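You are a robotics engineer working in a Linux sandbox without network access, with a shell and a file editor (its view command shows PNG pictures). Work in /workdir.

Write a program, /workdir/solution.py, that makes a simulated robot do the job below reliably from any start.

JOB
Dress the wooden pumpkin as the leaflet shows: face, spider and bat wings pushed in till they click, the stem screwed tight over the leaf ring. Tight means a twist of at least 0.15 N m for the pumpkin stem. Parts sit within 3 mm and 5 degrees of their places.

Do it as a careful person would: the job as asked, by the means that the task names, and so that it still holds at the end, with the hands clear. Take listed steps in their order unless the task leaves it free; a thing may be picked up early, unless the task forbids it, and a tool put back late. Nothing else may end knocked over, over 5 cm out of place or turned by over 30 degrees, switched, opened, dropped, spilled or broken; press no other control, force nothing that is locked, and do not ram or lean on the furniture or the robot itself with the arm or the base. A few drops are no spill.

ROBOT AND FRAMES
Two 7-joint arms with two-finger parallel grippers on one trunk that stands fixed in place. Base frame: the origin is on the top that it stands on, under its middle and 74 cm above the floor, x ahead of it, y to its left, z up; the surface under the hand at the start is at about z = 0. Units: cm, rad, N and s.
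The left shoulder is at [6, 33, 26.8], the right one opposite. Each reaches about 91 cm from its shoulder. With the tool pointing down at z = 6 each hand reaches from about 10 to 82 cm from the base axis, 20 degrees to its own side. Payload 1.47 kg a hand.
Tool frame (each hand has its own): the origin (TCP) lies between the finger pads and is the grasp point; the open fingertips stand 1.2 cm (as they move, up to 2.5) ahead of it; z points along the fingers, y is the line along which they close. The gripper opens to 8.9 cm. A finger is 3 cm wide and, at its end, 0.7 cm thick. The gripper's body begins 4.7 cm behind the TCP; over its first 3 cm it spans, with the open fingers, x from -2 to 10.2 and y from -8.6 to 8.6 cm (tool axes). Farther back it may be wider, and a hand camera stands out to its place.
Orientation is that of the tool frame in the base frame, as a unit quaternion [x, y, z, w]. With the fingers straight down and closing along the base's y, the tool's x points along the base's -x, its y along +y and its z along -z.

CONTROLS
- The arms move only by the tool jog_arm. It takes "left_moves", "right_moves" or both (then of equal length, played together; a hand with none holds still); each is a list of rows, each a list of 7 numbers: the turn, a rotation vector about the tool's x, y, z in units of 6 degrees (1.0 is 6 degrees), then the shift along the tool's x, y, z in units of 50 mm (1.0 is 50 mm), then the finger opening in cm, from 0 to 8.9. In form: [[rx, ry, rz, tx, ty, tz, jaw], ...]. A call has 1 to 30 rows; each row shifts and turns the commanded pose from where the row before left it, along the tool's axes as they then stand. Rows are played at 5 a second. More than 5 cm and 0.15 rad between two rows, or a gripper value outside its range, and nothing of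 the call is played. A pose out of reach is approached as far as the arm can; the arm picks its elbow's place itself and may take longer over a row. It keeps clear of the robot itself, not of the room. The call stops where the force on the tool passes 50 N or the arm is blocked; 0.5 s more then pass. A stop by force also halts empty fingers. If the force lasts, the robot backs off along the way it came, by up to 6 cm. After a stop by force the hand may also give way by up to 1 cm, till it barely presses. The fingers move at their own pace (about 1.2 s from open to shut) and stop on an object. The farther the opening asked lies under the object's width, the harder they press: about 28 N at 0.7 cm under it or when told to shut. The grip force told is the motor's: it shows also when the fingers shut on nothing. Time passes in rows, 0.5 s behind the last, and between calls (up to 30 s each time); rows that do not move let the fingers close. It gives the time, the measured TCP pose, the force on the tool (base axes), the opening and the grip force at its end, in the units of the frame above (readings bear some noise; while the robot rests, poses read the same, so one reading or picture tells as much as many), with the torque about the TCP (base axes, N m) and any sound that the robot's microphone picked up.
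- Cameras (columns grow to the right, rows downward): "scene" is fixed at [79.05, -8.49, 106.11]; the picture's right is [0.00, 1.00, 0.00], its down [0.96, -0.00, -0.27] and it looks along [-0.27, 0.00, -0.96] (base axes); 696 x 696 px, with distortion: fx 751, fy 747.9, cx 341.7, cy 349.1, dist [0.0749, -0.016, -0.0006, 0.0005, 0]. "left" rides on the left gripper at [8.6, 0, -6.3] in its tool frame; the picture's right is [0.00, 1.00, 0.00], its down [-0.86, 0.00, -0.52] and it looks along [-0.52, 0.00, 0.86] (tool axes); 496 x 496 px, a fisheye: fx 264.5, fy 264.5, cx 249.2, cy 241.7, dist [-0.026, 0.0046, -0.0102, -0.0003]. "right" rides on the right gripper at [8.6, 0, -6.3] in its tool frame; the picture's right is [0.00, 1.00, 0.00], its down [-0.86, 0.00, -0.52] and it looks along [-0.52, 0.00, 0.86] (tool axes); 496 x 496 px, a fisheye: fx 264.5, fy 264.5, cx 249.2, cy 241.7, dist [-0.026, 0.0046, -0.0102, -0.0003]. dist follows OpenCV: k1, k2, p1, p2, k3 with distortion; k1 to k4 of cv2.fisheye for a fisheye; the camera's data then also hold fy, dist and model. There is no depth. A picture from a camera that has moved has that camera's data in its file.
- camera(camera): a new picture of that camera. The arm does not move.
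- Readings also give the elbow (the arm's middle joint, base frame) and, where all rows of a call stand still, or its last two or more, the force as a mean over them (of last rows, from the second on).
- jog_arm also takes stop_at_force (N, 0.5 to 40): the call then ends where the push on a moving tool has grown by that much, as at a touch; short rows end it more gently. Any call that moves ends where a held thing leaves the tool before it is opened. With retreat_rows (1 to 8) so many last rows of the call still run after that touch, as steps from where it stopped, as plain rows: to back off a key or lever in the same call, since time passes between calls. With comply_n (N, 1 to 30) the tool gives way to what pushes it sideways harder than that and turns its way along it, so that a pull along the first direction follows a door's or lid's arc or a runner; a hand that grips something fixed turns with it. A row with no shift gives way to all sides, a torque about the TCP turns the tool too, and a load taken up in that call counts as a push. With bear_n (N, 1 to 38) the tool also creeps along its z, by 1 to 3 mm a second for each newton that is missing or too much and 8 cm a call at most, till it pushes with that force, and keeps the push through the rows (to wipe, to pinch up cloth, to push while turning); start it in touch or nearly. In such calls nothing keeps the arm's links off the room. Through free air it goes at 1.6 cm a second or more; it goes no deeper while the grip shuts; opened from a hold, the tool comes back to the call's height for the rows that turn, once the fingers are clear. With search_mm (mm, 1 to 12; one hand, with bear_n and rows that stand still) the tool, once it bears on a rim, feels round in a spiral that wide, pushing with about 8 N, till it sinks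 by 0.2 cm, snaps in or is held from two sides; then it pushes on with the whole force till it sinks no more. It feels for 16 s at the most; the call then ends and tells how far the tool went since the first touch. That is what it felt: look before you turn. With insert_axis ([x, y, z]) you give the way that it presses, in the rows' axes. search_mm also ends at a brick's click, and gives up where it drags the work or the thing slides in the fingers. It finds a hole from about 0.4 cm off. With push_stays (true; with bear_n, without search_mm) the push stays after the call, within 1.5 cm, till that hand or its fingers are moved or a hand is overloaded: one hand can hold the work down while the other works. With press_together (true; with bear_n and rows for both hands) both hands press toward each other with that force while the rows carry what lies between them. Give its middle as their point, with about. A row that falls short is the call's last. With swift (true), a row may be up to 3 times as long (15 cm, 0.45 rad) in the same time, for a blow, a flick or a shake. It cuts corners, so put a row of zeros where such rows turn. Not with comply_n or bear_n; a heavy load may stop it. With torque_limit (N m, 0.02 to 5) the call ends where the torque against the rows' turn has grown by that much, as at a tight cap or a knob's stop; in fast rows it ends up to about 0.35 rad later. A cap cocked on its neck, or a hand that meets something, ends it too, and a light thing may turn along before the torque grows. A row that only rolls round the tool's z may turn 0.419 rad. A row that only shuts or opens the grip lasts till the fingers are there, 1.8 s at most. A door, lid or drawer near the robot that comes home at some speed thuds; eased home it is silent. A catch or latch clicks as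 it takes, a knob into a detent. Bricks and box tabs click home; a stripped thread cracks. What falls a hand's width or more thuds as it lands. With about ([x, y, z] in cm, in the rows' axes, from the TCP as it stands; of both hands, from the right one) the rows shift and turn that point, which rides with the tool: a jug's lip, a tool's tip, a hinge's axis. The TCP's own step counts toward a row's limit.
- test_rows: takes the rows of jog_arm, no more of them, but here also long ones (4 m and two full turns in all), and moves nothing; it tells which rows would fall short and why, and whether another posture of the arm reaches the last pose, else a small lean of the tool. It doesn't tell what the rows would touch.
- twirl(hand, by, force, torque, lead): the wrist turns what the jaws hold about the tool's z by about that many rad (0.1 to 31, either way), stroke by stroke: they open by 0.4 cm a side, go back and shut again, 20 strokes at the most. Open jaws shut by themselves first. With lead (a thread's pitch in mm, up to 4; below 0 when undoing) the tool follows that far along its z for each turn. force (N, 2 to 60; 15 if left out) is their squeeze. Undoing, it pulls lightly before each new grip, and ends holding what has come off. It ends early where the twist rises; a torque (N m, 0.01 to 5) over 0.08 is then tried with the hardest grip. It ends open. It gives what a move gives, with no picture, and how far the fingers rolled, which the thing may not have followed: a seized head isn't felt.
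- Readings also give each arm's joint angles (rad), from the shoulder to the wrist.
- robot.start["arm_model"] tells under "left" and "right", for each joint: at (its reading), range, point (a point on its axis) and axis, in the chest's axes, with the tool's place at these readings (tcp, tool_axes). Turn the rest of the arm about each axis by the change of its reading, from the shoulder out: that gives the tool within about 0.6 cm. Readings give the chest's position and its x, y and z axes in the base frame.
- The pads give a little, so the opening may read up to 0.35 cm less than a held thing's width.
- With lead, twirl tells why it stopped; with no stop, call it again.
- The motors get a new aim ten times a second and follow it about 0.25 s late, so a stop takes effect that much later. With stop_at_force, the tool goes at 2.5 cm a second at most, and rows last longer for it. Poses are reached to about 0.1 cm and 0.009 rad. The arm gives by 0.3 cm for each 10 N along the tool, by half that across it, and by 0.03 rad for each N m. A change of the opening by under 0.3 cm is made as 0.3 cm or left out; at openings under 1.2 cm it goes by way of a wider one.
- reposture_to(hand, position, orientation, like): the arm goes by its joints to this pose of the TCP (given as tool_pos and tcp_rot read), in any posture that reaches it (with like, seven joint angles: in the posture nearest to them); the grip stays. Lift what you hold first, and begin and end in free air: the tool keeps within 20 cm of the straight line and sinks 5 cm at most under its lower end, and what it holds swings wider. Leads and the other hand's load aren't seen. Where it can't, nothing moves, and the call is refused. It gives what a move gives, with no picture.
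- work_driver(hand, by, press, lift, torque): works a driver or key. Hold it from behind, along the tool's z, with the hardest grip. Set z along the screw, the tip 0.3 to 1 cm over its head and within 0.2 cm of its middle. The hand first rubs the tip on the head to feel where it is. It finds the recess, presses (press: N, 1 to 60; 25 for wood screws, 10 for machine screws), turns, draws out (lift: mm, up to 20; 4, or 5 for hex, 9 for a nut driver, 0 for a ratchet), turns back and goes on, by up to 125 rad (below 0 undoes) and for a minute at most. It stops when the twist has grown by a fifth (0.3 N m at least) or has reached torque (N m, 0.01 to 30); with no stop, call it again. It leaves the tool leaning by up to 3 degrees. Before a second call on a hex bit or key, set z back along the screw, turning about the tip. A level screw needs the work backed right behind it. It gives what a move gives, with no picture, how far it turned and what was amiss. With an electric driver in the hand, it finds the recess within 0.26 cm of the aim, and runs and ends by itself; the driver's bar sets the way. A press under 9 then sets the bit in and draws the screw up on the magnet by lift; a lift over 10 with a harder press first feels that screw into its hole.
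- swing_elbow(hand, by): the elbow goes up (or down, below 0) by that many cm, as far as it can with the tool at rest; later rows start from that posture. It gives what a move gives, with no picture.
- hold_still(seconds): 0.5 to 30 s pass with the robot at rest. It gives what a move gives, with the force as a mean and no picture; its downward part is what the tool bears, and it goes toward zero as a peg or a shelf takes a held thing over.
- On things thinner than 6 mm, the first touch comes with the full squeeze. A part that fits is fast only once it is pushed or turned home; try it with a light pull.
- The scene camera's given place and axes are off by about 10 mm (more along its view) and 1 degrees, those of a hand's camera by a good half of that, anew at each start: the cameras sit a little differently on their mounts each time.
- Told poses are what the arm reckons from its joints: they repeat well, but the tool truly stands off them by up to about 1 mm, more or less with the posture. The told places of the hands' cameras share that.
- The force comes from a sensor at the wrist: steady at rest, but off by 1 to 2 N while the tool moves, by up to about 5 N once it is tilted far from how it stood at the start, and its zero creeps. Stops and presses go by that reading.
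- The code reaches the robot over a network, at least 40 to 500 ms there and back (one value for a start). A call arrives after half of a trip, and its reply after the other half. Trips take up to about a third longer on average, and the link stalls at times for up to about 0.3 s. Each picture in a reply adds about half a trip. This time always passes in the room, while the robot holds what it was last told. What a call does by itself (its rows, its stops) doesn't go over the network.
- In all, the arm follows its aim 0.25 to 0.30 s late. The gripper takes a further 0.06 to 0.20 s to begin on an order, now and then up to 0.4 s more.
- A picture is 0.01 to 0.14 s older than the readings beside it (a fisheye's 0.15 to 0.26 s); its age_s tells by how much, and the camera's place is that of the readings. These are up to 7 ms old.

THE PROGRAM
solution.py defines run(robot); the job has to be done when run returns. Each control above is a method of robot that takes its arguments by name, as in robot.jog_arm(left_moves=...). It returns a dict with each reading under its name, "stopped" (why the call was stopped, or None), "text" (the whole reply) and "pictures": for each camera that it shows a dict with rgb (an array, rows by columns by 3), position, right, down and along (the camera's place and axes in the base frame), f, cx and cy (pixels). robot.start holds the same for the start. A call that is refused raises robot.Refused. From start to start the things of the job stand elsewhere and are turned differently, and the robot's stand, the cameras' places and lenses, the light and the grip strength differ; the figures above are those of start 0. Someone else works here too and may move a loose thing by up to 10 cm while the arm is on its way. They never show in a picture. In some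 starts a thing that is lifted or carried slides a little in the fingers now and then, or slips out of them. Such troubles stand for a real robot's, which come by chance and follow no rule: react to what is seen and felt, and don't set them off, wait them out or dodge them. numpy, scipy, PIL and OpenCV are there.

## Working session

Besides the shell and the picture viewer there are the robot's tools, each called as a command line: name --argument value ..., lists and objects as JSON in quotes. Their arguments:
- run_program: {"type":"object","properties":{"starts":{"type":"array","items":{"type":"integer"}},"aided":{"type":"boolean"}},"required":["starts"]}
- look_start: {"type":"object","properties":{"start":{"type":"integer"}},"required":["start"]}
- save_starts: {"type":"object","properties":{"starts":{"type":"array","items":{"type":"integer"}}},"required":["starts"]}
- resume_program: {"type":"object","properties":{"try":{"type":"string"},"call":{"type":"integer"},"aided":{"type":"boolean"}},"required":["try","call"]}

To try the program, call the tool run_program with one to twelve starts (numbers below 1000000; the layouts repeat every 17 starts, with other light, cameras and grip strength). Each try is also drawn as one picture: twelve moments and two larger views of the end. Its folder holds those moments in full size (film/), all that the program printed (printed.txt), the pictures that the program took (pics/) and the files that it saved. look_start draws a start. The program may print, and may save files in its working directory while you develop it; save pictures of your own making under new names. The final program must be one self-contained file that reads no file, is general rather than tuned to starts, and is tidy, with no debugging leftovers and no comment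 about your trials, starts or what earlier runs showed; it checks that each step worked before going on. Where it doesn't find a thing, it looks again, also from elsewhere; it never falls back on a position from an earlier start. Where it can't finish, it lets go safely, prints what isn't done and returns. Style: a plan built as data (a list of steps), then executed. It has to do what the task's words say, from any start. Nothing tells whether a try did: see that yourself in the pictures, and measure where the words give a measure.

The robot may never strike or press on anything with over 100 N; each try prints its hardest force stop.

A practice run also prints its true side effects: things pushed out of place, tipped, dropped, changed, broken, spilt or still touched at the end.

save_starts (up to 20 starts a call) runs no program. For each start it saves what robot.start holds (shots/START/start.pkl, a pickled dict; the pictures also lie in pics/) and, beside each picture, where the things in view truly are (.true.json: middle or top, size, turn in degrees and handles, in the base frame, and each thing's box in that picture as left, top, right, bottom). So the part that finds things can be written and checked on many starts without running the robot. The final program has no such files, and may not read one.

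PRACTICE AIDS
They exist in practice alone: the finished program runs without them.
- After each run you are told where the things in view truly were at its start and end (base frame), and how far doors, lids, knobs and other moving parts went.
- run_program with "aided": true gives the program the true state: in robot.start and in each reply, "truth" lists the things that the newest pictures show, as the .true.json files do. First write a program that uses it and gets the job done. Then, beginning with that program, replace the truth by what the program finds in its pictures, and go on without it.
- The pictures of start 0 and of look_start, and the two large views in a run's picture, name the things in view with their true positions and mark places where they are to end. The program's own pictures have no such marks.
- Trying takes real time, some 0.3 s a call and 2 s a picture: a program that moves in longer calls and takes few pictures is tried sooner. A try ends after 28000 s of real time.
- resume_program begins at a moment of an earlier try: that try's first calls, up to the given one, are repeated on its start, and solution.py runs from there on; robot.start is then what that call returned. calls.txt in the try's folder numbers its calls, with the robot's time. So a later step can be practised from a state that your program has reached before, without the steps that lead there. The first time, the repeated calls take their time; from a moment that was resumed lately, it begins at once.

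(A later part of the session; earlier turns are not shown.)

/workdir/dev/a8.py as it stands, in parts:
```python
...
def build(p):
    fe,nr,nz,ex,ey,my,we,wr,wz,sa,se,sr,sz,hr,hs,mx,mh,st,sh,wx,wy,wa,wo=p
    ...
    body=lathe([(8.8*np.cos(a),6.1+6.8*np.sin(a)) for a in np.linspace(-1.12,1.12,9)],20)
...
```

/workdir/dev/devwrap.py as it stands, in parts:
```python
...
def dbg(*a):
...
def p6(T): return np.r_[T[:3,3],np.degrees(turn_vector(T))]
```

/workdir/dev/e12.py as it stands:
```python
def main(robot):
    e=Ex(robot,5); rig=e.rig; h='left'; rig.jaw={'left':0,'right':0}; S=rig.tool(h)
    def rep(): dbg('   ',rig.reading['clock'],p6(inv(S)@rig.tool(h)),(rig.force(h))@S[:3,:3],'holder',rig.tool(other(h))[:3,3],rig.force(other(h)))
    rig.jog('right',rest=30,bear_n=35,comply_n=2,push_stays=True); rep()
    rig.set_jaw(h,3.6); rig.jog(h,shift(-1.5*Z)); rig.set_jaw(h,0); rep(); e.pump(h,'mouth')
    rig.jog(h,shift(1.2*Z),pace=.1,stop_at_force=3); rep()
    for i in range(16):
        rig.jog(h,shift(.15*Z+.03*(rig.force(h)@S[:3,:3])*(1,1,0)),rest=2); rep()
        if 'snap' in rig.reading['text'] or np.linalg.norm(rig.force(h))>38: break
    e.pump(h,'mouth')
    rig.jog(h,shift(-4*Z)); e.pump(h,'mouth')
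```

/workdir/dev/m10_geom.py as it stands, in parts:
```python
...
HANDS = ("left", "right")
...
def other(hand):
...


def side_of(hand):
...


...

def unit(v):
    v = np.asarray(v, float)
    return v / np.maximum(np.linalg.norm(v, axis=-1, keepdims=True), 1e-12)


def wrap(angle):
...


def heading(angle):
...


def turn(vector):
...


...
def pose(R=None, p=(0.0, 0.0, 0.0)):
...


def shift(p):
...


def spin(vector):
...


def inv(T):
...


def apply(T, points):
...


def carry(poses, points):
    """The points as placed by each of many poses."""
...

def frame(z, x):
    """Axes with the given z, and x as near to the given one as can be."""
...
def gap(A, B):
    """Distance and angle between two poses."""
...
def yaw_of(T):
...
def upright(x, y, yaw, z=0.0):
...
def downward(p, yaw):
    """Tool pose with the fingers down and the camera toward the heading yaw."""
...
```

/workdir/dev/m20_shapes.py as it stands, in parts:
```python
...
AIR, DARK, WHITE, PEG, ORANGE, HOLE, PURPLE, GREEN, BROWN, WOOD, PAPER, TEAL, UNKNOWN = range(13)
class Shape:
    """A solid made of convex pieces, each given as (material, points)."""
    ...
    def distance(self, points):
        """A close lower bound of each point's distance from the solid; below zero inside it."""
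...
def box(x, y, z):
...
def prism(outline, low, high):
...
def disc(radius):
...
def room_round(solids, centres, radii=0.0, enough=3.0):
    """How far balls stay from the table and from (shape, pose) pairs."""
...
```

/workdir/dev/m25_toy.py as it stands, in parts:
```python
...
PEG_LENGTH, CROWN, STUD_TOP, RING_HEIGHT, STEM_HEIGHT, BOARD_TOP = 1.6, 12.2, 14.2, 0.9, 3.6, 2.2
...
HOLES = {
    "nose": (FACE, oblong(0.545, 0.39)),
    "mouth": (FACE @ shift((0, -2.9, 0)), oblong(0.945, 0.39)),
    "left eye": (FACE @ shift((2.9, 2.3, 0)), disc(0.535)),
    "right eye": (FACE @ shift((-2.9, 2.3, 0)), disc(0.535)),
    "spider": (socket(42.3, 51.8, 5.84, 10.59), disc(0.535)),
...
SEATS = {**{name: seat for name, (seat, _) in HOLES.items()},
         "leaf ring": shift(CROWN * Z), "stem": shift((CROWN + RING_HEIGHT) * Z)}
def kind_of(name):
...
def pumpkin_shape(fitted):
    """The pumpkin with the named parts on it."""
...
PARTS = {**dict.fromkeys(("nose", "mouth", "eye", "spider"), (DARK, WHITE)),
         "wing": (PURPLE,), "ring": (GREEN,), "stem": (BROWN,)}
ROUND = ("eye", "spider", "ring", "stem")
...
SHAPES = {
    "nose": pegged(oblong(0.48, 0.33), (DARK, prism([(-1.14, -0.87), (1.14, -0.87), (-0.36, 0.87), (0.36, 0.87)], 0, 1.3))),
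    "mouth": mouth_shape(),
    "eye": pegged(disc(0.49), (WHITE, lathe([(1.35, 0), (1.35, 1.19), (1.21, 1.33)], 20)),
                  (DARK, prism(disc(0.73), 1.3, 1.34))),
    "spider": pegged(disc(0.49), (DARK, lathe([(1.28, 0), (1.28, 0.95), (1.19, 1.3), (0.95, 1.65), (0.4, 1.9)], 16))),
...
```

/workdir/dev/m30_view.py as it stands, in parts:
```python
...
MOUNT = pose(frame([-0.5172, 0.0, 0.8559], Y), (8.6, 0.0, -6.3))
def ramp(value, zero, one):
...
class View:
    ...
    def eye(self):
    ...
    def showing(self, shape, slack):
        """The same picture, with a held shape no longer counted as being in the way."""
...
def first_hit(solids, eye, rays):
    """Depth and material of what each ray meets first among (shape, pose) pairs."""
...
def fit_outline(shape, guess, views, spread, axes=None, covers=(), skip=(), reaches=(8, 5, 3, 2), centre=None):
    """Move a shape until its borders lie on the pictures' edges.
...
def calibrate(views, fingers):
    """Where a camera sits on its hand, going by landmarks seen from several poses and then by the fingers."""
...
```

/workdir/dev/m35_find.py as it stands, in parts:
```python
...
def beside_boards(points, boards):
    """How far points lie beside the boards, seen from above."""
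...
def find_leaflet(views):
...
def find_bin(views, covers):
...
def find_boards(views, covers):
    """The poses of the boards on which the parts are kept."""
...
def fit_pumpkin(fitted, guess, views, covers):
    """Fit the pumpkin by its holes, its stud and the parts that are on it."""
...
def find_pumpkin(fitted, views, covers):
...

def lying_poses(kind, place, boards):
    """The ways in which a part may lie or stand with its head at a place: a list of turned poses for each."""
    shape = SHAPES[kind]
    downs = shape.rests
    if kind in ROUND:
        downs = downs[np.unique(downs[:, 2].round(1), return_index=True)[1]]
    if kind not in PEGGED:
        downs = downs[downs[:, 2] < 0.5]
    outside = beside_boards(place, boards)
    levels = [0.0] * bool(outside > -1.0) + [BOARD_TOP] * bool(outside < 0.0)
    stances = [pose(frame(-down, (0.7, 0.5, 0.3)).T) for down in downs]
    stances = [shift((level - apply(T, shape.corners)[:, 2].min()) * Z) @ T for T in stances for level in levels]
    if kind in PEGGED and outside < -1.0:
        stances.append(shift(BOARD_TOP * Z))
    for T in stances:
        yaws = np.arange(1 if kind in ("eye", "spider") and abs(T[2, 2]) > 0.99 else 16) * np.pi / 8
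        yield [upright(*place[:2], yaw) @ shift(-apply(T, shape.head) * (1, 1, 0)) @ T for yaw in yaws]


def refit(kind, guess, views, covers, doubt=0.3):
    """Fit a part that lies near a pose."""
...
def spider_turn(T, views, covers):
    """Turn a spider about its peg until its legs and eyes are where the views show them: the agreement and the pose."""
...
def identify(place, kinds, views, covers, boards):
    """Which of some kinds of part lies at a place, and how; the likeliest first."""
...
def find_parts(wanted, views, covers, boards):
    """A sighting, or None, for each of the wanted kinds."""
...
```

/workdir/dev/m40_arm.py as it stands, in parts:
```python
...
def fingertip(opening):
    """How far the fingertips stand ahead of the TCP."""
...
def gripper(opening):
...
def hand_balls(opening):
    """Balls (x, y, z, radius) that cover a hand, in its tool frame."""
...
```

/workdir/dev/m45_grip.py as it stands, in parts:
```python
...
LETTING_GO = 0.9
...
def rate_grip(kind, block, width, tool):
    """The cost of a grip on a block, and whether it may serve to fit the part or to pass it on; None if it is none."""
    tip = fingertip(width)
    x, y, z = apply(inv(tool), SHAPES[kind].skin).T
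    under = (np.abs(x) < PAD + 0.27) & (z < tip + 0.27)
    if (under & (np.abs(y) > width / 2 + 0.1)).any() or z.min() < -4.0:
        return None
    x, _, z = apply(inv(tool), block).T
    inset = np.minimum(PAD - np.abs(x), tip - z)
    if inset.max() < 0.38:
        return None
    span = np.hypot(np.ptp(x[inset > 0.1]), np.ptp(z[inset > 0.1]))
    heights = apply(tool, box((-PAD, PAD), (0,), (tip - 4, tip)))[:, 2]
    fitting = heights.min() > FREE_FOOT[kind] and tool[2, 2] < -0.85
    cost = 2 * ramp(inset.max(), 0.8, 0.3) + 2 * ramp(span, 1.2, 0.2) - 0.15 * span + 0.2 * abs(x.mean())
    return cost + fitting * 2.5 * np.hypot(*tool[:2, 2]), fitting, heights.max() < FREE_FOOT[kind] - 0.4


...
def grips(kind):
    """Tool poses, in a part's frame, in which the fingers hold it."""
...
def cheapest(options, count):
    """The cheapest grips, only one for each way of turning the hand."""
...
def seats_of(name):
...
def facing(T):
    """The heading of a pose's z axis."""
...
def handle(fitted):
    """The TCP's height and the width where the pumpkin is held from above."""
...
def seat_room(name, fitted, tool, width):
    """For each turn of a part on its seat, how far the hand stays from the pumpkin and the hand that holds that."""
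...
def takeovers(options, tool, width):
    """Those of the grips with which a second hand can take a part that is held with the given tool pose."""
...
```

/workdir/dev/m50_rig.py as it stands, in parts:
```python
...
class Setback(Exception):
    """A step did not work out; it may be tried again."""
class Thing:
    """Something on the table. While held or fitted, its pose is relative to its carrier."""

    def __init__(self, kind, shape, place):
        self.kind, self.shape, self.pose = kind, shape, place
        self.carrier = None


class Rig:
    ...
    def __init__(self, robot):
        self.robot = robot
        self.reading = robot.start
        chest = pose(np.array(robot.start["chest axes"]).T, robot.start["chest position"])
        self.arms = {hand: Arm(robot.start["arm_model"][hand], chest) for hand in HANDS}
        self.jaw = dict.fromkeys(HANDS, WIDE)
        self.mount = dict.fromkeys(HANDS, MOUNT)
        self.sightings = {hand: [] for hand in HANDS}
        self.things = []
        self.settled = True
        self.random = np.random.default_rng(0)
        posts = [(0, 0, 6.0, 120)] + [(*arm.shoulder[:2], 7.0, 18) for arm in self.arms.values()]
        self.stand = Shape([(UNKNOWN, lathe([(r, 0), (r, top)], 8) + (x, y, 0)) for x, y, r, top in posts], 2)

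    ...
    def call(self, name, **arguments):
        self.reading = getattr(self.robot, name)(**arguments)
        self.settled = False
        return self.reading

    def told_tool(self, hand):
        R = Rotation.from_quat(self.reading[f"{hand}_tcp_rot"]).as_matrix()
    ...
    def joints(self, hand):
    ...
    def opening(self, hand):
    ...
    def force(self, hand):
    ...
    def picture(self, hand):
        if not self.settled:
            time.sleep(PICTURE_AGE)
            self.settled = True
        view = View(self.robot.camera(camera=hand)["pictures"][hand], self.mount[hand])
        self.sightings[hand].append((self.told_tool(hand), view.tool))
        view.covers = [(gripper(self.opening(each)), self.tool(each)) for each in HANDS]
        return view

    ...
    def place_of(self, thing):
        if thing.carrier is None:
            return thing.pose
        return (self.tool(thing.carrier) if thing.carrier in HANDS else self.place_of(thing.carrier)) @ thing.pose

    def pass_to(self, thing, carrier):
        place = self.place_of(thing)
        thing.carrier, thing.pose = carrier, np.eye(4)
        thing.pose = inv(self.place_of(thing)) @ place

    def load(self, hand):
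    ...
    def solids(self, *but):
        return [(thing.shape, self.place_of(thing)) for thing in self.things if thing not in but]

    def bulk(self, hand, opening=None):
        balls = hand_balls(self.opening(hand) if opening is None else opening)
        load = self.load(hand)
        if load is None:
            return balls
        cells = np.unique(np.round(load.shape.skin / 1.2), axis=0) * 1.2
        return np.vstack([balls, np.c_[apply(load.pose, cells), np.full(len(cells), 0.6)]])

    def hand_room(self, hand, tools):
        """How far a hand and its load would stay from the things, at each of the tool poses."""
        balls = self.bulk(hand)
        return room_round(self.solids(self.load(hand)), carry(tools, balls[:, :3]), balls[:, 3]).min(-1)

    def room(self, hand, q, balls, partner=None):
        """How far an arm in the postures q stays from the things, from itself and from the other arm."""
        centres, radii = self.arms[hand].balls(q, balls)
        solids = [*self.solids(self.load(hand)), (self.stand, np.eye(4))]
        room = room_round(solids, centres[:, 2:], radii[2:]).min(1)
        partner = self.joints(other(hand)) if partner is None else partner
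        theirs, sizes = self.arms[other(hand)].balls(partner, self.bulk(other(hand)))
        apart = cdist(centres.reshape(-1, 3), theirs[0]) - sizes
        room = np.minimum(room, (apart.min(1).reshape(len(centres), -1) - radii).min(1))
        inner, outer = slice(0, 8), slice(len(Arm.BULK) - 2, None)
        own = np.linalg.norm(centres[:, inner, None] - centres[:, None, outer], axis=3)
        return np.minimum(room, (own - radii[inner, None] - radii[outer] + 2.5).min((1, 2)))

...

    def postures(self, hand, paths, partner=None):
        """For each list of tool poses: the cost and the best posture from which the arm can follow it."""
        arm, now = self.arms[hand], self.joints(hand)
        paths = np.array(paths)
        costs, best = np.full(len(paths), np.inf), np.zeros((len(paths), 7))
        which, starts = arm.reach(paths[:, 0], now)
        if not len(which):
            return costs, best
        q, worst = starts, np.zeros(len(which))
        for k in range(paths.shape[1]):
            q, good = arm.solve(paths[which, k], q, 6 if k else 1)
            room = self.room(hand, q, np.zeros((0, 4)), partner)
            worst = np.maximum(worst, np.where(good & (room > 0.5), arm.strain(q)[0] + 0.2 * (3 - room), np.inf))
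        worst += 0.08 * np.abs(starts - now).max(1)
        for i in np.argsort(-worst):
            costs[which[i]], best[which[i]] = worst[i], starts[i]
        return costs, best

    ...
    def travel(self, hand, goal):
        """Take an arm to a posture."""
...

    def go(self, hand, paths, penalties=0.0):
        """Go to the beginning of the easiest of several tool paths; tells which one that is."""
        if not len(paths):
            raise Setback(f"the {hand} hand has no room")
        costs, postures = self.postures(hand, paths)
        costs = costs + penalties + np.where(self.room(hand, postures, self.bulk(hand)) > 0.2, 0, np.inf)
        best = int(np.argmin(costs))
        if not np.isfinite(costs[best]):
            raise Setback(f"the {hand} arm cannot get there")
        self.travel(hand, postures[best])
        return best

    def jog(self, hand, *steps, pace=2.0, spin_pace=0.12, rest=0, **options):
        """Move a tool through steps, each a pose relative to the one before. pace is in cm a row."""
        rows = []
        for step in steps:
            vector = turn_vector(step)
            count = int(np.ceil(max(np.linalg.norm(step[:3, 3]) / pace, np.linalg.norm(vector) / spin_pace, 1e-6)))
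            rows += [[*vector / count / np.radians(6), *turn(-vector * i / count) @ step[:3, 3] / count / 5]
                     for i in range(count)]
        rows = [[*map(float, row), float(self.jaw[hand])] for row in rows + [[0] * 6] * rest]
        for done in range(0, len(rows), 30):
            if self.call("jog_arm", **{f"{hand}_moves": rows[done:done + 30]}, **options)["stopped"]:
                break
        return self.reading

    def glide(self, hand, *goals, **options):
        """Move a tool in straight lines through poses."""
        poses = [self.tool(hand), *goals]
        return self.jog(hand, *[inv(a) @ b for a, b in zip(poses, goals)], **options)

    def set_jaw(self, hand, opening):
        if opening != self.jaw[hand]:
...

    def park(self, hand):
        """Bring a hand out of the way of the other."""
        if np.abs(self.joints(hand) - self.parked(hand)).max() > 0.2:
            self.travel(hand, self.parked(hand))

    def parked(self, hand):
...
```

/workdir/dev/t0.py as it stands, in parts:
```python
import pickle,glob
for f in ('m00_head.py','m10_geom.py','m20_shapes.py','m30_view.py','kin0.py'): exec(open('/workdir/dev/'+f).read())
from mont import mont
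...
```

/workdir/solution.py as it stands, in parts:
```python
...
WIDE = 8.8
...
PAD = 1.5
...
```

```bash
cd /workdir/dev; cat > ed.py <<'E'
def sub(f,a,b):
    s=open(f).read(); assert s.count(a)>=1,(f,a); open(f,'w').write(s.replace(a,b))
E
python - <<'E'
from ed import sub
sub('m45_grip.py','box((-PAD, PAD), (0,), (tip - 4, tip))','box((-PAD, PAD), (-width / 2, width / 2), (tip - 4, tip))')
f='m50_rig.py'
sub(f,'''        self.settled = True
        self.random''','''        self.settled = True
        self.clicked = False
        self.random''')
sub(f,'''        self.settled = False
        return self.reading
''','''        self.settled = False
        self.clicked |= any("heard" in line and "snap" in line for line in self.reading["text"].splitlines())
        return self.reading
''')
sub(f,'''        view.covers = [(gripper(self.opening(each)), self.tool(each)) for each in HANDS]
''','''        view.covers = [solid for each in HANDS for solid in self.hand_solids(each)]
''')
sub(f,'''        return [(thing.shape, self.place_of(thing)) for thing in self.things if thing not in but]
''','''        return [(thing.shape, thing.pose) for thing in self.things if thing.carrier is None and thing not in but]

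    def hand_solids(self, hand):
        load, tool = self.load(hand), self.tool(hand)
        return [(gripper(self.opening(hand)), tool)] + ([(load.shape, tool @ load.pose)] if load else [])
''')
sub(f,'''        if thing.carrier is None:
            return thing.pose
        return (self.tool(thing.carrier) if thing.carrier in HANDS else self.place_of(thing.carrier)) @ thing.pose

    def pass_to(self, thing, carrier):
        place = self.place_of(thing)
        thing.carrier, thing.pose = carrier, np.eye(4)
        thing.pose = inv(self.place_of(thing)) @ place
''','''        return self.tool(thing.carrier) @ thing.pose if thing.carrier else thing.pose
''')
sub(f,'''Something on the table. While held or fitted, its pose is relative to its carrier.''','''Something on the table. While a hand carries it, its pose is relative to that hand's tool.''')
sub(f,'''    def hand_room(self, hand, tools):
        """How far a hand and its load would stay from the things, at each of the tool poses."""
        balls = self.bulk(hand)
        return room_round(self.solids(self.load(hand)), carry(tools, balls[:, :3]), balls[:, 3]).min(-1)
''','''    def clearance(self, hand, tools, *but):
        """How far a hand and its load would stay from the things, at each of the tool poses."""
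        balls = self.bulk(hand)
        return room_round(self.solids(*but), carry(tools, balls[:, :3]), balls[:, 3]).min(-1)
''')
sub(f,'''    def bulk(self, hand, opening=None):
        balls = hand_balls(self.opening(hand) if opening is None else opening)
        load = self.load(hand)
''','''    def bulk(self, hand):
        balls, load = hand_balls(self.opening(hand)), self.load(hand)
''')
sub(f,'[*self.solids(self.load(hand)), (self.stand','[*self.solids(), (self.stand')
sub(f,'''    def go(self, hand, paths, penalties=0.0):
        """Go to the beginning of the easiest of several tool paths; tells which one that is."""
        if not len(paths):
            raise Setback(f"the {hand} hand has no room")
        costs, postures = self.postures(hand, paths)
        costs = costs + penalties + np.where(self.room(hand, postures, self.bulk(hand)) > 0.2, 0, np.inf)
        best = int(np.argmin(costs))
        if not np.isfinite(costs[best]):
            raise Setback(f"the {hand} arm cannot get there")
        self.travel(hand, postures[best])
        return best
''','''    def go(self, hand, paths, penalties=0.0):
        """Go to the beginning of the easiest of several tool paths; tells which one that is."""
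        costs, postures = self.postures(hand, paths, penalties)
        costs[self.room(hand, postures, self.bulk(hand)) < 0.2] = np.inf
        if not np.isfinite(costs).any():
            raise Setback(f"the {hand} arm cannot get there")
        self.travel(hand, postures[costs.argmin()])
        return costs.argmin()
''')
sub(f,'''    def postures(self, hand, paths, partner=None):
        """For each list of tool poses: the cost and the best posture from which the arm can follow it."""
        arm, now = self.arms[hand], self.joints(hand)
        paths = np.array(paths)
        costs, best = np.full(len(paths), np.inf), np.zeros((len(paths), 7))
        which, starts = arm.reach(paths[:, 0], now)
        if not len(which):
            return costs, best
        q, worst = starts, np.zeros(len(which))
''','''    def postures(self, hand, paths, penalties=0.0, partner=None):
        """For each list of tool poses: the cost and the best posture from which the arm can follow it."""
        arm, now = self.arms[hand], self.joints(hand)
        paths, penalties = np.array(paths), np.broadcast_to(penalties, len(paths))
        costs, best = np.full(len(paths), np.inf), np.zeros((len(paths), 7))
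        tried = np.argsort(penalties, kind="stable")[:np.clip(np.isfinite(penalties).sum(), 1, 200)]
        which, starts = arm.reach(paths[tried, 0], now)
        if not len(which):
            return costs, best
        which, q, worst = tried[which], starts, np.zeros(len(which))
''')
sub(f,'''        worst += 0.08 * np.abs(starts - now).max(1)
''','''        worst += 0.08 * np.abs(starts - now).max(1) + penalties[which]
''')
sub(f,'''            if self.call("jog_arm", **{f"{hand}_moves": rows[done:done + 30]}, **options)["stopped"]:
                break
        return self.reading

    def glide(self, hand, *goals, **options):
        """Move a tool in straight lines through poses."""
        poses = [self.tool(hand), *goals]
        return self.jog(hand, *[inv(a) @ b for a, b in zip(poses, goals)], **options)
''','''            if self.call("jog_arm", **{f"{hand}_moves": rows[done:done + 30]}, **options)["stopped"]:
                return False
        return True

    def glide(self, hand, *goals, **options):
        """Move a tool in straight lines through poses, with nothing expected in its way."""
        poses = [self.tool(hand), *goals]
        if not self.jog(hand, *[inv(a) @ b for a, b in zip(poses, goals)], **options):
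            raise Setback(f"the {hand} hand was stopped: {self.reading['stopped']}")
''')
sub(f,'''        """Move a tool through steps, each a pose relative to the one before. pace is in cm a row."""''',
'''        """Move a tool through steps, each a pose relative to the one before; tells whether it got through."""''')
sub(f,'''    def park(self, hand):''','''    def let_go(self, hand, back=5.0, way=-Z):
        """Open the fingers a little and draw them back."""
        if not self.jaw[hand]:
            self.set_jaw(hand, min(max(self.opening(hand), 0.5) + LETTING_GO, WIDE))
        goal = self.tool(hand) @ shift(back * way)
        for _ in range(3):
            if self.jog(hand, inv(self.tool(hand)) @ goal, pace=1.0):
                break

    def park(self, hand):''')
sub('m10_geom.py','''def unit(v):''','''def unless(allowed):
    """No cost where something is allowed, and an endless one where it is not."""
    return np.where(allowed, 0.0, np.inf)


def unit(v):''')
E
cat > m60_scout.py <<'E'
# ---------------------------------------------------------------- keeping track of things

# Tool poses from which the left hand's camera overlooks its half of the table: place, heading and lean.
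TOUR = [((52, 34, 24), 0, 0), ((50, 24, 20), 130, -25), ((48, 12, 27), 20, -10), ((47, 20, 20), -70, -25)]


class Scout(Rig):
    """Finds the things with the hands' cameras, and finds them again."""

    def __init__(self, robot):
        super().__init__(robot)
        self.fitted = ()
        self.hints = []
        unseen = {"leaflet": box((10, 28), (-34, 34), (0, 27)), "unseen": box((10, 80), (-70, 70), (0, 14.5))}
        self.things = [Thing(kind, Shape([(UNKNOWN, block)], 2), np.eye(4)) for kind, block in unseen.items()]

    def all_of(self, *kinds):
        return [thing for thing in self.things if thing.kind in kinds]

    def placed(self, *kinds):
        return [(thing.shape, thing.pose) for thing in self.all_of(*kinds)]

    def note(self, kind, *poses):
        """Replace what is known of a kind of furniture, if it was found."""
        found = [Thing(kind, SHAPES[kind], T) for T in poses if T is not None]
        if len(found) >= len(self.all_of(kind)):
            self.things = [thing for thing in self.things if thing.kind != kind] + found

    @property
    def pumpkin(self):
        return self.all_of("pumpkin")[0]

    @property
    def boards(self):
        return [thing.pose for thing in self.all_of("board")]

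    def loose_kinds(self):
        """The kinds of the parts that should be lying about."""
        kinds = collections.Counter(kind_of(name) for name in SEATS if name not in self.fitted)
        return list((kinds - collections.Counter(thing.kind for thing in self.things if thing.carrier)).elements())

    def lose(self, thing, why):
        self.things.remove(thing)
        if thing.kind == "pumpkin":
            self.things.append(Thing("unseen", Shape([(UNKNOWN, prism(disc(19), 0, 14.5))], 2), thing.pose))
        raise Setback(f"the {thing.kind} {why}")

    def tour(self, hand, stray):
        """Pictures of a hand's half of the table; with stray, from other places than usual."""
        views, side = [], side_of(hand)
        self.set_jaw(hand, WIDE)
        for place, yaw, lean in TOUR:
            strays = stray * self.random.uniform((-8, -8, -3, -1.5), (8, 18, 3, 1.5), (1 + 5 * stray, 4))
            paths = [[downward((place + off[:3]) * (1, side, 1), side * np.radians(yaw) + off[3])
                      @ spin(-Y * np.radians(lean))] for off in strays]
            with contextlib.suppress(Setback):
                self.go(hand, paths)
                views.append(self.picture(hand))
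        self.park(hand)
        if self.mount[hand] is MOUNT and len(views) > 2:
            mount, support = calibrate(views, gripper(self.opening(hand)))
            dbg('mount', hand, p6(inv(MOUNT) @ mount), support)  #D
            if support > 0.5:
                self.mount[hand] = mount
                for view in views:
                    view.place = view.tool @ mount
        return views if self.mount[hand] is not MOUNT else []

    def survey(self):
        """Look over the whole table, and once more from elsewhere if something is missing."""
        for hand in HANDS:
            self.park(hand)
        views, wanted = [], self.loose_kinds()
        for stray in (0, 1):
            views += [view for hand in HANDS if not self.load(hand) for view in self.tour(hand, stray)]
            if len(views) < 3:
                continue
            self.note("leaflet", find_leaflet(views))
            self.note("bin", find_bin(views, self.placed("leaflet")))
            place = find_pumpkin(self.fitted, views, self.placed("leaflet", "bin"))
            if place is None:
                continue
            self.things = [thing for thing in self.things if thing.carrier or thing.kind in ("leaflet", "bin", "board")]
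            self.things.append(Thing("pumpkin", pumpkin_shape(self.fitted), place))
            covers = self.placed("leaflet", "bin", "pumpkin")
            self.note("board", *find_boards(views, covers))
            found = find_parts(wanted, views + self.hints, covers, self.boards)
            self.things += [Thing(each.kind, SHAPES[each.kind], each.pose) for each in found if each]
            dbg('survey', *['%s %s' % (t.kind, t.pose[:3, 3]) for t in self.things])  #D
            if all(found):
                break
        if not self.all_of("pumpkin"):
            raise Setback("the pumpkin is not to be seen")

    def look_at(self, hand, point, earlier=()):
        """A close picture of a point, from another side than the earlier ones."""
        tools = np.array([downward(point + heading(yaw) * out + Z * up, yaw)
                          for yaw, out, up in box(np.arange(12) * np.pi / 6, (0, 4), (8, 11, 15, 19))])
        eyes = (tools @ MOUNT)[:, :3, 3]
        ways, far = unit(eyes - point), np.linalg.norm(eyes - point, axis=1)
        seen = first_hit(self.placed("leaflet", "bin", "pumpkin", "board"), point + 0.3 * Z, ways)[0] > far
        penalties = 0.08 * far + sum(3 * ramp(ways @ unit(view.eye - point), 0.65, 1) for view in earlier)
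        self.go(hand, tools[:, None], penalties + 6 * ~seen + unless(self.clearance(hand, tools) > 1.5))
        return self.picture(hand)

    def locate(self, part):
        """Look closely at a loose part until it is plain how it lies; gives the pictures."""
        point, views = apply(part.pose, part.shape.head), []
        hand = HANDS[int(point[1] < 0)]
        alike = {kind for kind in self.loose_kinds() if PARTS[kind] == PARTS[part.kind]}
        self.park(other(hand))
        self.set_jaw(hand, 4.0)
        for count in range(1, 5):
            views.append(self.look_at(hand, point, views))
            seen = identify(point, alike, views, self.solids(part), self.boards) if count > 1 else []
            dbg('identify', part.kind, *['%s %.2f/%.2f %d' % (s.kind, s.merit, s.support, np.degrees(np.arccos(np.clip(s.pose[2, 2], -1, 1)))) for s in seen[:5]])  #D
            if not seen or seen[0].merit < 0.15 or seen[0].support < 0.45:
                continue
            best = seen[0]
            rival = max([each.merit for each in seen if differ(each, best)], default=0.0)
            if best.kind == part.kind and (rival < 0.7 * best.merit or count == 4):
                part.pose = best.pose
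                return views
        self.hints += views
        return self.lose(part, "is not where it was")

    def follow(self, part, hand, views):
        """Make sure from where a hand is that a loose part has not moved, and refine its place."""
        view = self.picture(hand)
        alone = refit(part.kind, part.pose, [view], self.solids(part), 0.15)
        dbg('follow', alone.support, alone.length, p6(inv(part.pose) @ alone.pose))  #D
        if alone.length > 40 and (alone.support < 0.3 or gap(alone.pose, part.pose)[0] > 0.6):
            raise Setback(f"the {part.kind} has moved")
        views[:] = [each.showing(part.shape, 0.1) for each in views] + [view]
        part.pose = refit(part.kind, part.pose, views, self.solids(part), 0.15).pose

    def check_pumpkin(self, views):
        """Refine the pumpkin's pose."""
        pumpkin = self.pumpkin
        covers = self.solids(pumpkin)
        for swings in ((0,), (-0.15, 0, 0.15), (-0.45, -0.3, -0.15, 0, 0.15, 0.3, 0.45)):
            fits = [fit_pumpkin(self.fitted, pumpkin.pose @ spin(swing * Z), views, covers) for swing in swings]
            fit = max(fits, key=lambda each: each.support ** 2 * each.length)
            if fit.support > 0.7:
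                break
        dbg('pumpkin', fit.support, fit.length, len(swings), p6(inv(pumpkin.pose) @ fit.pose), p6(fit.pose), true_of('wooden'))  #D
        if fit.support < 0.35:
            self.lose(pumpkin, "is not where it was")
        pumpkin.pose = fit.pose

    def check_load(self, part, views):
        """Refine how a part sits in its hand, from a picture of that hand and maybe one of the other."""
        hand = part.carrier
        if self.opening(hand) < 0.3:
            self.lose(part, "has slipped out")
        tool = self.tool(hand)
        views = [view.showing(part.shape, slack) for view, slack in zip(views, (0.02, 0.12))]
        pivot = tool @ shift(apply(part.pose, part.shape.head))
        for slides in ([(0, 0, 0)], box((0, -0.5, 0.5), (0, -0.5, 0.5), (0, -0.35, 0.35))):
            guesses = [pivot @ pose(turn(Y * tilt), (x, 0, z)) @ inv(pivot) @ tool @ part.pose for x, z, tilt in slides]
            fits = [fit_outline(part.shape, guess, views, (0.15, 0.04, 0.15, 0.01, 0.06, 0.01), tool[:3, :3],
                                self.solids(), centre=part.shape.head) for guess in guesses]
            fit = max(fits, key=lambda each: each.support + 0.08 * (each is fits[0]))
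            if fit.support > 0.5:
                break
        dbg('load', part.kind, fit.support, fit.length, len(slides), p6(inv(pivot) @ fit.pose @ inv(tool @ part.pose) @ pivot), true_of(part.kind, fit.pose))  #D
        if fit.support > 0.3:
            agreement, turned = spider_turn(fit.pose, views, self.solids()) if part.kind == "spider" else (0, None)
            part.pose = inv(tool) @ (turned if agreement > 0.35 else fit.pose)
        return fit.support > 0.3
E
cat > m70_carry.py <<'E'
# ---------------------------------------------------------------- getting a part into a hand


class Carrier(Scout):
    """Picks parts up and changes its grip until they can be fitted."""

    def grasp(self, hand, width):
        """Shut the fingers; tells whether they met something of about the expected width."""
        dbg('grasp', hand, width, self.set_jaw(hand, 0.0))  #D
        return abs(self.set_jaw(hand, 0.0) - width) < 0.25 + 0.04 * width

    def can_fit(self, name, tool, width):
        return seat_room(name, self.fitted, tool, width).max() > 0.15

    def fitting_grips(self, name):
        options = grips(kind_of(name))
        options = cheapest(options[options.fitting], 24)
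        return options[[self.can_fit(name, each.tool, each.width) for each in options]]

    def ways_to_pick(self, part, name):
        """The grips that have room where a part lies, with costs that count in what has to follow them."""
        options, solids = grips(part.kind), self.solids(part)
        tools = part.pose @ options.tool
        options = options[(tools[:, 2, 2] < -0.55) & (np.abs(tools[:, 2, 1]) < 0.3)]
        options = options[hand_room(solids, part.pose @ options.tool, options.width) > 0.15]
        tools = part.pose @ options.tool
        room = hand_room(solids, shift(0.5 * Z) @ tools, options.opening)
        options.cost += 4 * ramp(room, 0.65, 0.1) ** 2 + 1.5 * (1 + tools[:, 2, 2]) + 2 * np.abs(tools[:, 2, 1])
        options, finals = options[room > 0.12], self.fitting_grips(name)
        direct, passing, rest = (cheapest(options[some], 40) for some in (options.fitting, options.passing, ...))
        direct = direct[[self.can_fit(name, each.tool, each.width) for each in direct]]
        passing = passing[[len(takeovers(finals, each.tool, each.width)) > 0 for each in passing]]
        passing.cost += 1.5 + finals.cost.min()
        rest.cost += 7.0 + finals.cost.min()
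        dbg('ways', part.kind, *['%d %.1f' % (len(a), a.cost.min(initial=99)) for a in (direct, passing, rest)])  #D
        return np.concatenate([direct, passing, rest]).view(np.recarray)

    def pick_up(self, part, name):
        views = self.locate(part)
        options = self.ways_to_pick(part, name)
        if not len(options):
            raise Setback(f"the fingers have no room round the {part.kind}")
        lift = shift(2.5 * Z)
        paths = np.array([[T @ shift(-6 * Z), T @ shift(-3 * Z), T, lift @ T, lift @ T @ shift(-3 * Z)]
                          for T in part.pose @ options.tool])
        free = np.min([hand_room(self.solids(part), paths[:, k], options.opening) for k in (0, 1, 3, 4)], 0) > 0.3
        plans = [self.postures(hand, paths, options.cost + unless(free), self.parked(other(hand)))[0] for hand in HANDS]
        which, best = np.unravel_index(np.argmin(plans), np.shape(plans))
        hand, grip = HANDS[which], options[best]
        dbg('pick', hand, np.min(plans), grip.cost, 'fit', grip.fitting, 'pass', grip.passing, grip.width, grip.opening, grip.tool[:3, 2], 'lean %d' % np.degrees(np.arccos(-paths[best, 0, 2, 2] * .9999)), true_of(part.kind, part.pose))  #D
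        self.park(other(hand))
        self.set_jaw(hand, grip.opening)
        self.go(hand, paths[[best]], plans[which][best])
        for back, care in ((2.5, {}), (0.0, {"stop_at_force": 8})):
            self.follow(part, hand, views)
            self.glide(hand, part.pose @ grip.tool @ shift(-back * Z), pace=1.0, **care)
        if not self.grasp(hand, grip.width):
            raise Setback(f"the fingers missed the {part.kind}")
        part.carrier, part.pose, self.hints = hand, inv(grip.tool), []
        raised = lift @ self.tool(hand)
        self.glide(hand, raised, raised @ shift(-3 * Z), pace=0.8)

    def meeting(self, part, options):
        """Where the hands can best meet: the taker's grip, and the giver's and the taker's posture."""
        giver, taker = part.carrier, other(part.carrier)
        ways = [heading(side_of(giver) * np.radians(yaw)) * np.cos(pitch) - Z * np.sin(pitch)
                for yaw, pitch in ((90, 0), (90, 0.4), (90, 0.8), (55, 0.3), (55, 0.8))]
        takes = np.array([pose(frame(way, Z), place) @ spin(Z * k * np.pi / 4)
                          for place in box([47], (-14, 0, 14), (15, 21, 27)) for way in ways for k in range(8)])
        takes = np.stack([takes @ shift(-6 * Z), takes], 1)
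        free = self.clearance(taker, takes).min(1) > 2.0
        costs, far = self.postures(taker, takes, unless(free) + 0.04 * takes[:, 1, 2, 3], self.parked(giver))
        gives = (takes[:, None, 1] @ np.linalg.inv(part.pose @ options.tool)).reshape(-1, 4, 4)
        gives = np.stack([gives, gives @ shift(-5 * Z)], 1)
        costs = (costs[:, None] + options.cost).ravel()
        costs += unless((gives[:, 0, 2, 2] < 0.1) & (gives[:, 0, 1, 2] * side_of(giver) < 0.1) & (gives[:, 0, 0, 2] > -0.3))
        rows = np.isfinite(costs)
        costs[rows] += unless(self.clearance(giver, gives[rows]).min(1) > 2.0)
        costs, near = self.postures(giver, gives, costs, self.parked(taker))
        for i in np.argsort(costs)[:np.isfinite(costs).sum()]:
            take, option = divmod(i, len(options))
            if self.room(taker, far[take], self.bulk(taker), near[i])[0] > 1.0:
                dbg('meeting', costs[i], takes[take, 1, :3, 3], takes[take, 1, :3, 2], gives[i, 0, :3, 2])  #D
                return options[option], near[i], far[take]
        return None

    def hand_over(self, part, name):
        """Pass a part to the other hand, if that leads toward a grip that can fit it."""
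        giver, taker = part.carrier, other(part.carrier)
        held, finals = (inv(part.pose), self.opening(giver)), self.fitting_grips(name)
        options = takeovers(finals, *held)
        if not len(options):
            options = takeovers(cheapest(grips(part.kind)[grips(part.kind).passing], 60), *held)
            options = options[[len(takeovers(finals, each.tool, each.width)) > 0 for each in options]]
        plan = self.meeting(part, options[:24]) if len(options) else None
        if plan is None:
            return False
        grip, *postures = plan
        self.park(taker)
        self.set_jaw(taker, grip.opening)
        for hand, posture in zip((giver, taker), postures):
            self.travel(hand, posture)
        for back, care in ((2.2, {}), (0.0, {"stop_at_force": 6})):
            if not self.check_load(part, [self.picture(giver), self.picture(taker)]):
                self.let_go(taker)
                return False
            self.glide(taker, self.place_of(part) @ grip.tool @ shift(-back * Z), pace=1.0, **care)
        if not self.grasp(taker, grip.width):
            raise Setback(f"the {taker} hand missed the {part.kind}")
        part.carrier, part.pose = taker, inv(grip.tool)
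        self.let_go(giver)
        self.check_load(part, [self.picture(taker), self.picture(giver)])
        self.park(giver)
        return True

    def put_down(self, part):
        """Lay a held part on a free place."""
        hand, shape = part.carrier, part.shape
        self.park(other(hand))
        places = box(np.arange(36, 57, 2), np.arange(-46, 47, 2), [0])
        beside = beside_boards(places, self.boards)
        inside = np.max([beside_boards(places + 4 * heading(k * np.pi / 4), self.boards) for k in range(8)], 0) < 0
        places = (places + BOARD_TOP * inside[:, None] * Z)[inside | (beside > 5)]
        others = self.solids(*self.all_of("board"))
        space = np.min([each.distance(apply(inv(T), places + 2 * Z)) for each, T in others], axis=0)
        places = places[np.argsort(0.05 * np.abs(places[:, 1] - 28 * side_of(hand)) - np.minimum(space, 9))[:6]]
        stances = [pose(frame(-down, (0.7, 0.5, 0.3)).T) for down in shape.rests]
        stances = [shift(-apply(T, shape.corners)[:, 2].min() * Z) @ T for T in stances]
        poses = np.array([upright(x, y, k * np.pi / 4, z) @ T for T in stances for x, y, z in places for k in range(8)])
        for drop in (0.1, 0.6, 1.5, 3.0):
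            tools = shift(drop * Z) @ poses @ inv(part.pose)
            free = hand_room(self.solids(), tools, self.opening(hand) + LETTING_GO) > 0.15
            if (free & (tools[:, 2, 2] < -0.45)).any():
                break
        penalties = unless(free) + tools[:, 2, 2] + carry(poses, shape.head[None])[:, 0, 2] - poses[:, 2, 3].min()
        best = self.go(hand, np.stack([shift(4 * Z) @ tools, tools], 1), penalties)
        self.jog(hand, inv(self.tool(hand)) @ tools[best], pace=0.4, stop_at_force=4)
        part.pose, part.carrier = self.place_of(part), None
        self.let_go(hand)

    def fetch(self, name):
        """Get the part for a seat into a hand, held so that it can be fitted."""
        kind = kind_of(name)
        if not self.all_of(kind) or not self.all_of("pumpkin"):
            self.survey()
        if not self.all_of(kind):
            raise Setback(f"no {kind} is to be seen")
        part = max(self.all_of(kind), key=lambda each: bool(each.carrier) + self.random.uniform(0, 0.5))
        for _ in range(5):
            if not part.carrier:
                self.pick_up(part, name)
            seen = self.check_load(part, [self.picture(part.carrier)])
            tool, width = shift(0.4 * Z) @ inv(part.pose), self.opening(part.carrier)
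            if seen and tool[2, 2] < -0.75 and self.can_fit(name, tool, width):
                return part
            if not seen or not self.hand_over(part, name):
                self.put_down(part)
        raise Setback(f"no good grip on the {kind} was had")
E
cat > m80_dress.py <<'E'
# ---------------------------------------------------------------- dressing the pumpkin

TIGHT = 0.25


class Dresser(Carrier):
    """Fits the parts; one hand brings a part while the other holds the pumpkin."""

    def record(self, name, part):
        self.things.remove(part)
        self.fitted += (name,)
        self.pumpkin.shape = pumpkin_shape(self.fitted)

    def sweep_room(self, angle, solids):
        """How far the things that stand out from the pumpkin stay from solids while it is turned."""
        corners = self.pumpkin.shape.corners
        corners = corners[(np.hypot(*corners[:, :2].T) > 9) | (corners[:, 2] > STUD_TOP - 0.1)]
        poses = [shift(0.5 * Z) @ self.pumpkin.pose @ spin(a * Z) for a in np.linspace(0, angle, 2 + int(abs(angle) * 12))]
        return room_round([*self.solids(self.pumpkin), *solids], carry(poses, corners)).min()

    def hold_pumpkin(self, hand, angle, toward, solids=()):
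        """Take the pumpkin from above and turn it, ending clear of the solids with the camera beside a heading."""
        height, width = handle(self.fitted)
        top, paths, penalties = self.pumpkin.pose[:3, 3] + height * Z, [], []
        swings = [(swing, self.sweep_room(swing, self.hand_solids(other(hand))))
                  for swing in (angle, angle - 2 * np.pi * np.sign(angle))]
        for (swing, free), beside in itertools.product(swings, np.radians(np.arange(60, 301, 20))):
            end = toward + beside
            tools = [downward(top, end - swing * share) for share in np.linspace(1, 0, 7)]
            room = hand_room(solids, np.array(tools[-1:]), width + LETTING_GO)[0]
            passing = hand_room(self.hand_solids(other(hand)), shift(Z) @ np.array(tools), width + 2)
            paths.append([shift(6 * Z) @ tools[0], *tools])
            penalties.append(unless(min(room, passing.min()) > 0.4 and (free > 0.5 or not swing))
                             + 0.2 * abs(swing) + abs(np.cos(beside)) - room)
        self.set_jaw(hand, width + 2)
        best = self.go(hand, paths, np.array(penalties))
        self.check_pumpkin([self.picture(each) for each in HANDS if each == hand or self.load(each)])
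        self.glide(hand, pose(paths[best][0][:3, :3], (*self.pumpkin.pose[:2, 3], height)), stop_at_force=8)
        if not self.grasp(hand, width):
            self.lose(self.pumpkin, "was not between the fingers")
        if angle:
            swing = swings[best * len(swings) // len(paths)][0]
            before = self.tool(hand)
            self.jog(hand, shift(-Z), rest=2)
            self.jog(hand, spin(-swing * Z))
            self.pumpkin.pose = self.pumpkin.pose @ spin(Z * (yaw_of(self.tool(hand)) - yaw_of(before)))
            self.jog(hand, shift((self.tool(hand)[2, 3] - before[2, 3] + 0.3) * Z), pace=0.4)
            if self.opening(hand) < 0.3:
                self.lose(self.pumpkin, "has slipped out")

    def stand_by(self, part, name):
        """Bring a held part to where its hole will be; gives the seat and the turn that the pumpkin needs."""
        hand, pumpkin = part.carrier, self.pumpkin
        room = seat_room(name, self.fitted, shift(0.4 * Z) @ inv(part.pose), self.opening(hand))
        angles = wrap(side_of(hand) * np.radians((60, 75, 90, 105, 120)) - facing(pumpkin.pose @ SEATS[name]))
        angles = [0.0, *angles] if name in HOLES else [0.0]
        choices = list(itertools.product(seats_of(name)[room > min(0.5, room.max() - 0.01)], angles, (8, 12, 17)))
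        paths = np.array([[pumpkin.pose @ spin(angle * Z) @ seat @ shift(out * Z) @ inv(part.pose) for out in (far, 4, 0)]
                          for seat, angle, far in choices])
        space = self.clearance(hand, paths, pumpkin).min(1)
        reach = np.hypot(*pumpkin.shape.corners[:, :2].T).max()
        penalties = [0.02 * far + 0.5 * bool(angle) + 3 * (angle and far + 4 < reach) for _, angle, far in choices]
        self.park(other(hand))
        return choices[self.go(hand, paths, penalties + unless(space > 0.8) - 0.4 * space)][:2]

    def line_up(self, part, seat, entry):
        """Bring a held part just in front of its seat, measuring both with both cameras on the way."""
        hand, views = part.carrier, []
        for out in (entry + 3.0, entry + 1.0, entry + 0.35):
            pair = [self.picture(hand), self.picture(other(hand)).showing(None, 0.12)]
            views += pair
            before = part.pose
            if not self.check_load(part, pair):
                raise Setback(f"the {part.kind} does not sit in the fingers as it should")
            if gap(before, part.pose)[0] > 0.5 or before[:3, 2] @ part.pose[:3, 2] < 0.98:
                raise Setback(f"the {part.kind} has slid in the fingers")
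            self.check_pumpkin(views)
            self.glide(hand, self.pumpkin.pose @ seat @ shift(out * Z) @ inv(part.pose), pace=1.0)

    def short_of(self, part, seat):
        """How far a held part still is from its seat."""
        return (inv(self.pumpkin.pose @ seat) @ self.place_of(part))[2, 3]

    def slide_on(self, part, seat, entry):
        """Slide a lined-up part in until it meets resistance, feeling for the hole if it meets the rim."""
        hand, way = part.carrier, -part.pose[:3, 2]
        self.jog(hand, shift((self.short_of(part, seat) + 0.1) * way), pace=0.15, stop_at_force=6)
        dbg('slide', self.short_of(part, seat), self.force(hand))  #D
        if self.short_of(part, seat) > entry - 0.7 and not self.clicked:
            self.jog(hand, rest=10, bear_n=8, search_mm=4, insert_axis=way.tolist())
            dbg('searched', p6(inv(self.pumpkin.pose @ seat) @ self.place_of(part)), self.force(hand))  #D
        if self.short_of(part, seat) > entry - 0.7 and not self.clicked:
            self.jog(hand, shift(-6 * way))
            raise Setback(f"the {part.kind} does not go in")

    def press(self, hand, way, zero, most, steps):
        """Push in small steps, giving way sideways, until something clicks or the force is reached; then ease off."""
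        for step in range(steps + 1):
            felt = (self.force(hand) - zero) @ self.tool(hand)[:3, :3]
            push = -felt @ way
            dbg('press', push, felt)  #D
            if self.clicked or push > most or step == steps:
                break
            self.jog(hand, shift(0.15 * way + 0.03 * (felt + push * way)), rest=2)
        self.jog(hand, shift(-0.035 * max(push, 0) * way))

    def push_in(self, name):
        """Push a pegged part into its hole until it clicks."""
        part = self.fetch(name)
        hand, holder = part.carrier, other(part.carrier)
        seat, angle = self.stand_by(part, name)
        goal = self.pumpkin.pose @ spin(angle * Z) @ seat
        self.hold_pumpkin(holder, angle, facing(goal), [(gripper(self.opening(hand) + LETTING_GO), goal @ inv(part.pose))])
        self.jog(holder, rest=30, bear_n=35, comply_n=2, push_stays=True)
        self.line_up(part, seat, PEG_LENGTH)
        way, zero, self.clicked = -part.pose[:3, 2], self.force(hand), False
        self.slide_on(part, seat, PEG_LENGTH)
        self.press(hand, way, zero, 16, 10)
        self.record(name, part)
        self.let_go(hand, part.shape.corners[:, 2].max() + 1.5, -way)
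        if not self.clicked:
            self.press_home(hand, part, seat)
        self.let_go(hand, 3.0)
        dbg('in', name, self.clicked, (self.picture(hand), true_of(part.kind, self.pumpkin.pose @ seat))[1])  #D
        self.let_go(holder, 6.0)

    def press_home(self, hand, part, seat):
        """Press on a part's head with the shut fingers."""
        place = self.pumpkin.pose @ seat
        top = apply(place, (part.shape.corners[:, 2].max() + 0.6 + fingertip(0)) * Z)
        self.set_jaw(hand, 0.0)
        self.glide(hand, pose(frame(-place[:3, 2], self.tool(hand)[:3, 0]), top), pace=0.5, rest=2)
        zero = self.force(hand)
        self.jog(hand, shift(Z), pace=0.15, stop_at_force=5)
        self.press(hand, Z, zero, 40, 24)

    def lay_on(self, name):
        """Lay the leaf ring over the stud."""
        part = self.fetch(name)
        hand = part.carrier
        seat = self.stand_by(part, name)[0]
        self.watch(other(hand))
        self.line_up(part, seat, STUD_TOP - CROWN)
        self.clicked = False
        self.slide_on(part, seat, STUD_TOP - CROWN)
        self.record(name, part)
        self.let_go(hand, 6.0)

    def watch(self, hand):
        """Turn a hand's camera on the stud from the side."""
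        stud = self.pumpkin.pose[:3, 3] + STUD_TOP * Z
        ways = [heading(side_of(hand) * np.radians(yaw)) for yaw in (70, 90, 110, 130)]
        tools = np.array([pose(frame(-way - 0.35 * Z, np.cross(Z, way) * flip), stud + far * (way + 0.4 * Z)) @ inv(MOUNT)
                          for way in ways for far in (25, 29) for flip in (1, -1)])
        self.go(hand, tools[:, None], unless(self.clearance(hand, tools) > 2))

    def steady(self, hand):
        """Keep the pumpkin from turning, by holding a part that is on it."""
        options = [(name, grip) for name in ("nose", "left wing", "right wing") if name in self.fitted
                   for grip in self.fitting_grips(name)]
        tools = np.array([self.pumpkin.pose @ SEATS[name] @ grip.tool for name, grip in options])
        paths = np.stack([tools @ shift(-7 * Z), tools], 1)
        penalties = [grip.cost for _, grip in options] + unless(self.clearance(hand, paths, self.pumpkin).min(1) > 0.8)
        self.set_jaw(hand, 2.7)
        name, grip = options[self.go(hand, paths, penalties)]
        views = []
        for back, care in ((2.2, {}), (0.0, {"stop_at_force": 6})):
            views.append(self.picture(hand))
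            self.check_pumpkin(views)
            self.glide(hand, self.pumpkin.pose @ SEATS[name] @ grip.tool @ shift(-back * Z), pace=1.0, **care)
        if not self.grasp(hand, grip.width):
            raise Setback(f"the {hand} hand missed the {name}")
E
python - <<'E'
from ed import sub
sub('m35_find.py','''def lying_poses(''','''def differ(a, b):
    """Whether two sightings tell of another kind or of another way of lying."""
    alike = (a.pose[:3, :3] * b.pose[:3, :3]).sum(0)
    return a.kind != b.kind or alike[2] < 0.9 or (a.kind not in ROUND and alike[0] < 0.9)


def lying_poses(''')
E
```

```text
(no output)
```

```bash
cd /workdir/dev; wc -l m[0-9]*.py; tail -5 m80_dress.py; grep -n "def differ" m35_find.py; grep -n "def let_go" m50_rig.py
grep -h "twirl" ../runs/01[0-7]*/dbg.txt | cut -c1-330 | head -12; grep -h "heard" ../runs/*/dbg.txt | cut -c1-200 | sort | uniq | head
```

```text
   18 m00_head.py
  108 m10_geom.py
  122 m20_shapes.py
  100 m25_toy.py
  311 m30_view.py
  211 m35_find.py
  137 m40_arm.py
  111 m45_grip.py
  254 m50_rig.py
  170 m60_scout.py
  158 m70_carry.py
  172 m80_dress.py
 1872 total
            views.append(self.picture(hand))
            self.check_pumpkin(views)
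            self.glide(hand, self.pumpkin.pose @ SEATS[name] @ grip.tool @ shift(-back * Z), pace=1.0, **care)
        if not self.grasp(hand, grip.width):
            raise Setback(f"the {hand} hand missed the {name}")
119:def differ(a, b):
239:    def let_go(self, hand, back=5.0, way=-Z):
[2]    <twirl> fingers rolled: 6.283 | strokes: 3
[5]    <twirl> fingers rolled: 6.283 | strokes: 3
[8]    <twirl> fingers rolled: 1.484 | strokes: 3 | stopped: the twist at the wrist rose to the torque asked for
[10]    <twirl> fingers rolled: 2.531 | strokes: 3 | stopped: the twist at the wrist rose to the torque asked for
[110]    <jog_arm> the left tool went since the first touch: [0.04, -1.21, -0.64] | heard: snap | stopped in row 10 (left hand): it sank and bears again, or is held from two sides; the commanded pose 
[156]    <jog_arm> heard: snap
[17]    <jog_arm> heard: snap
[19]    <jog_arm> heard: snap
[200]    <jog_arm> the right tool went since the first touch: [0.03, 0.01, -0.1] | heard: snap | stopped in row 10 (right hand): it sank and bears again, or is held from two sides; the commanded pose 
[31]    <jog_arm> the right tool went since the first touch: [0.19, 0.57, -0.09] | heard: snap | stopped in row 10 (right hand): it sank and bears again, or is held from two sides; the commanded pose 
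[54]    <jog_arm> the right tool went since the first touch: [0.66, 0.84, -0.12] | heard: snap | stopped in row 10 (right hand): it sank and bears again, or is held from two sides; the commanded pose 
[68]    <jog_arm> the left tool went since the first touch: [-0.71, -1.13, -1.01] | heard: snap | stopped in row 10 (left hand): it sank and bears again, or is held from two sides; the commanded pose 
```

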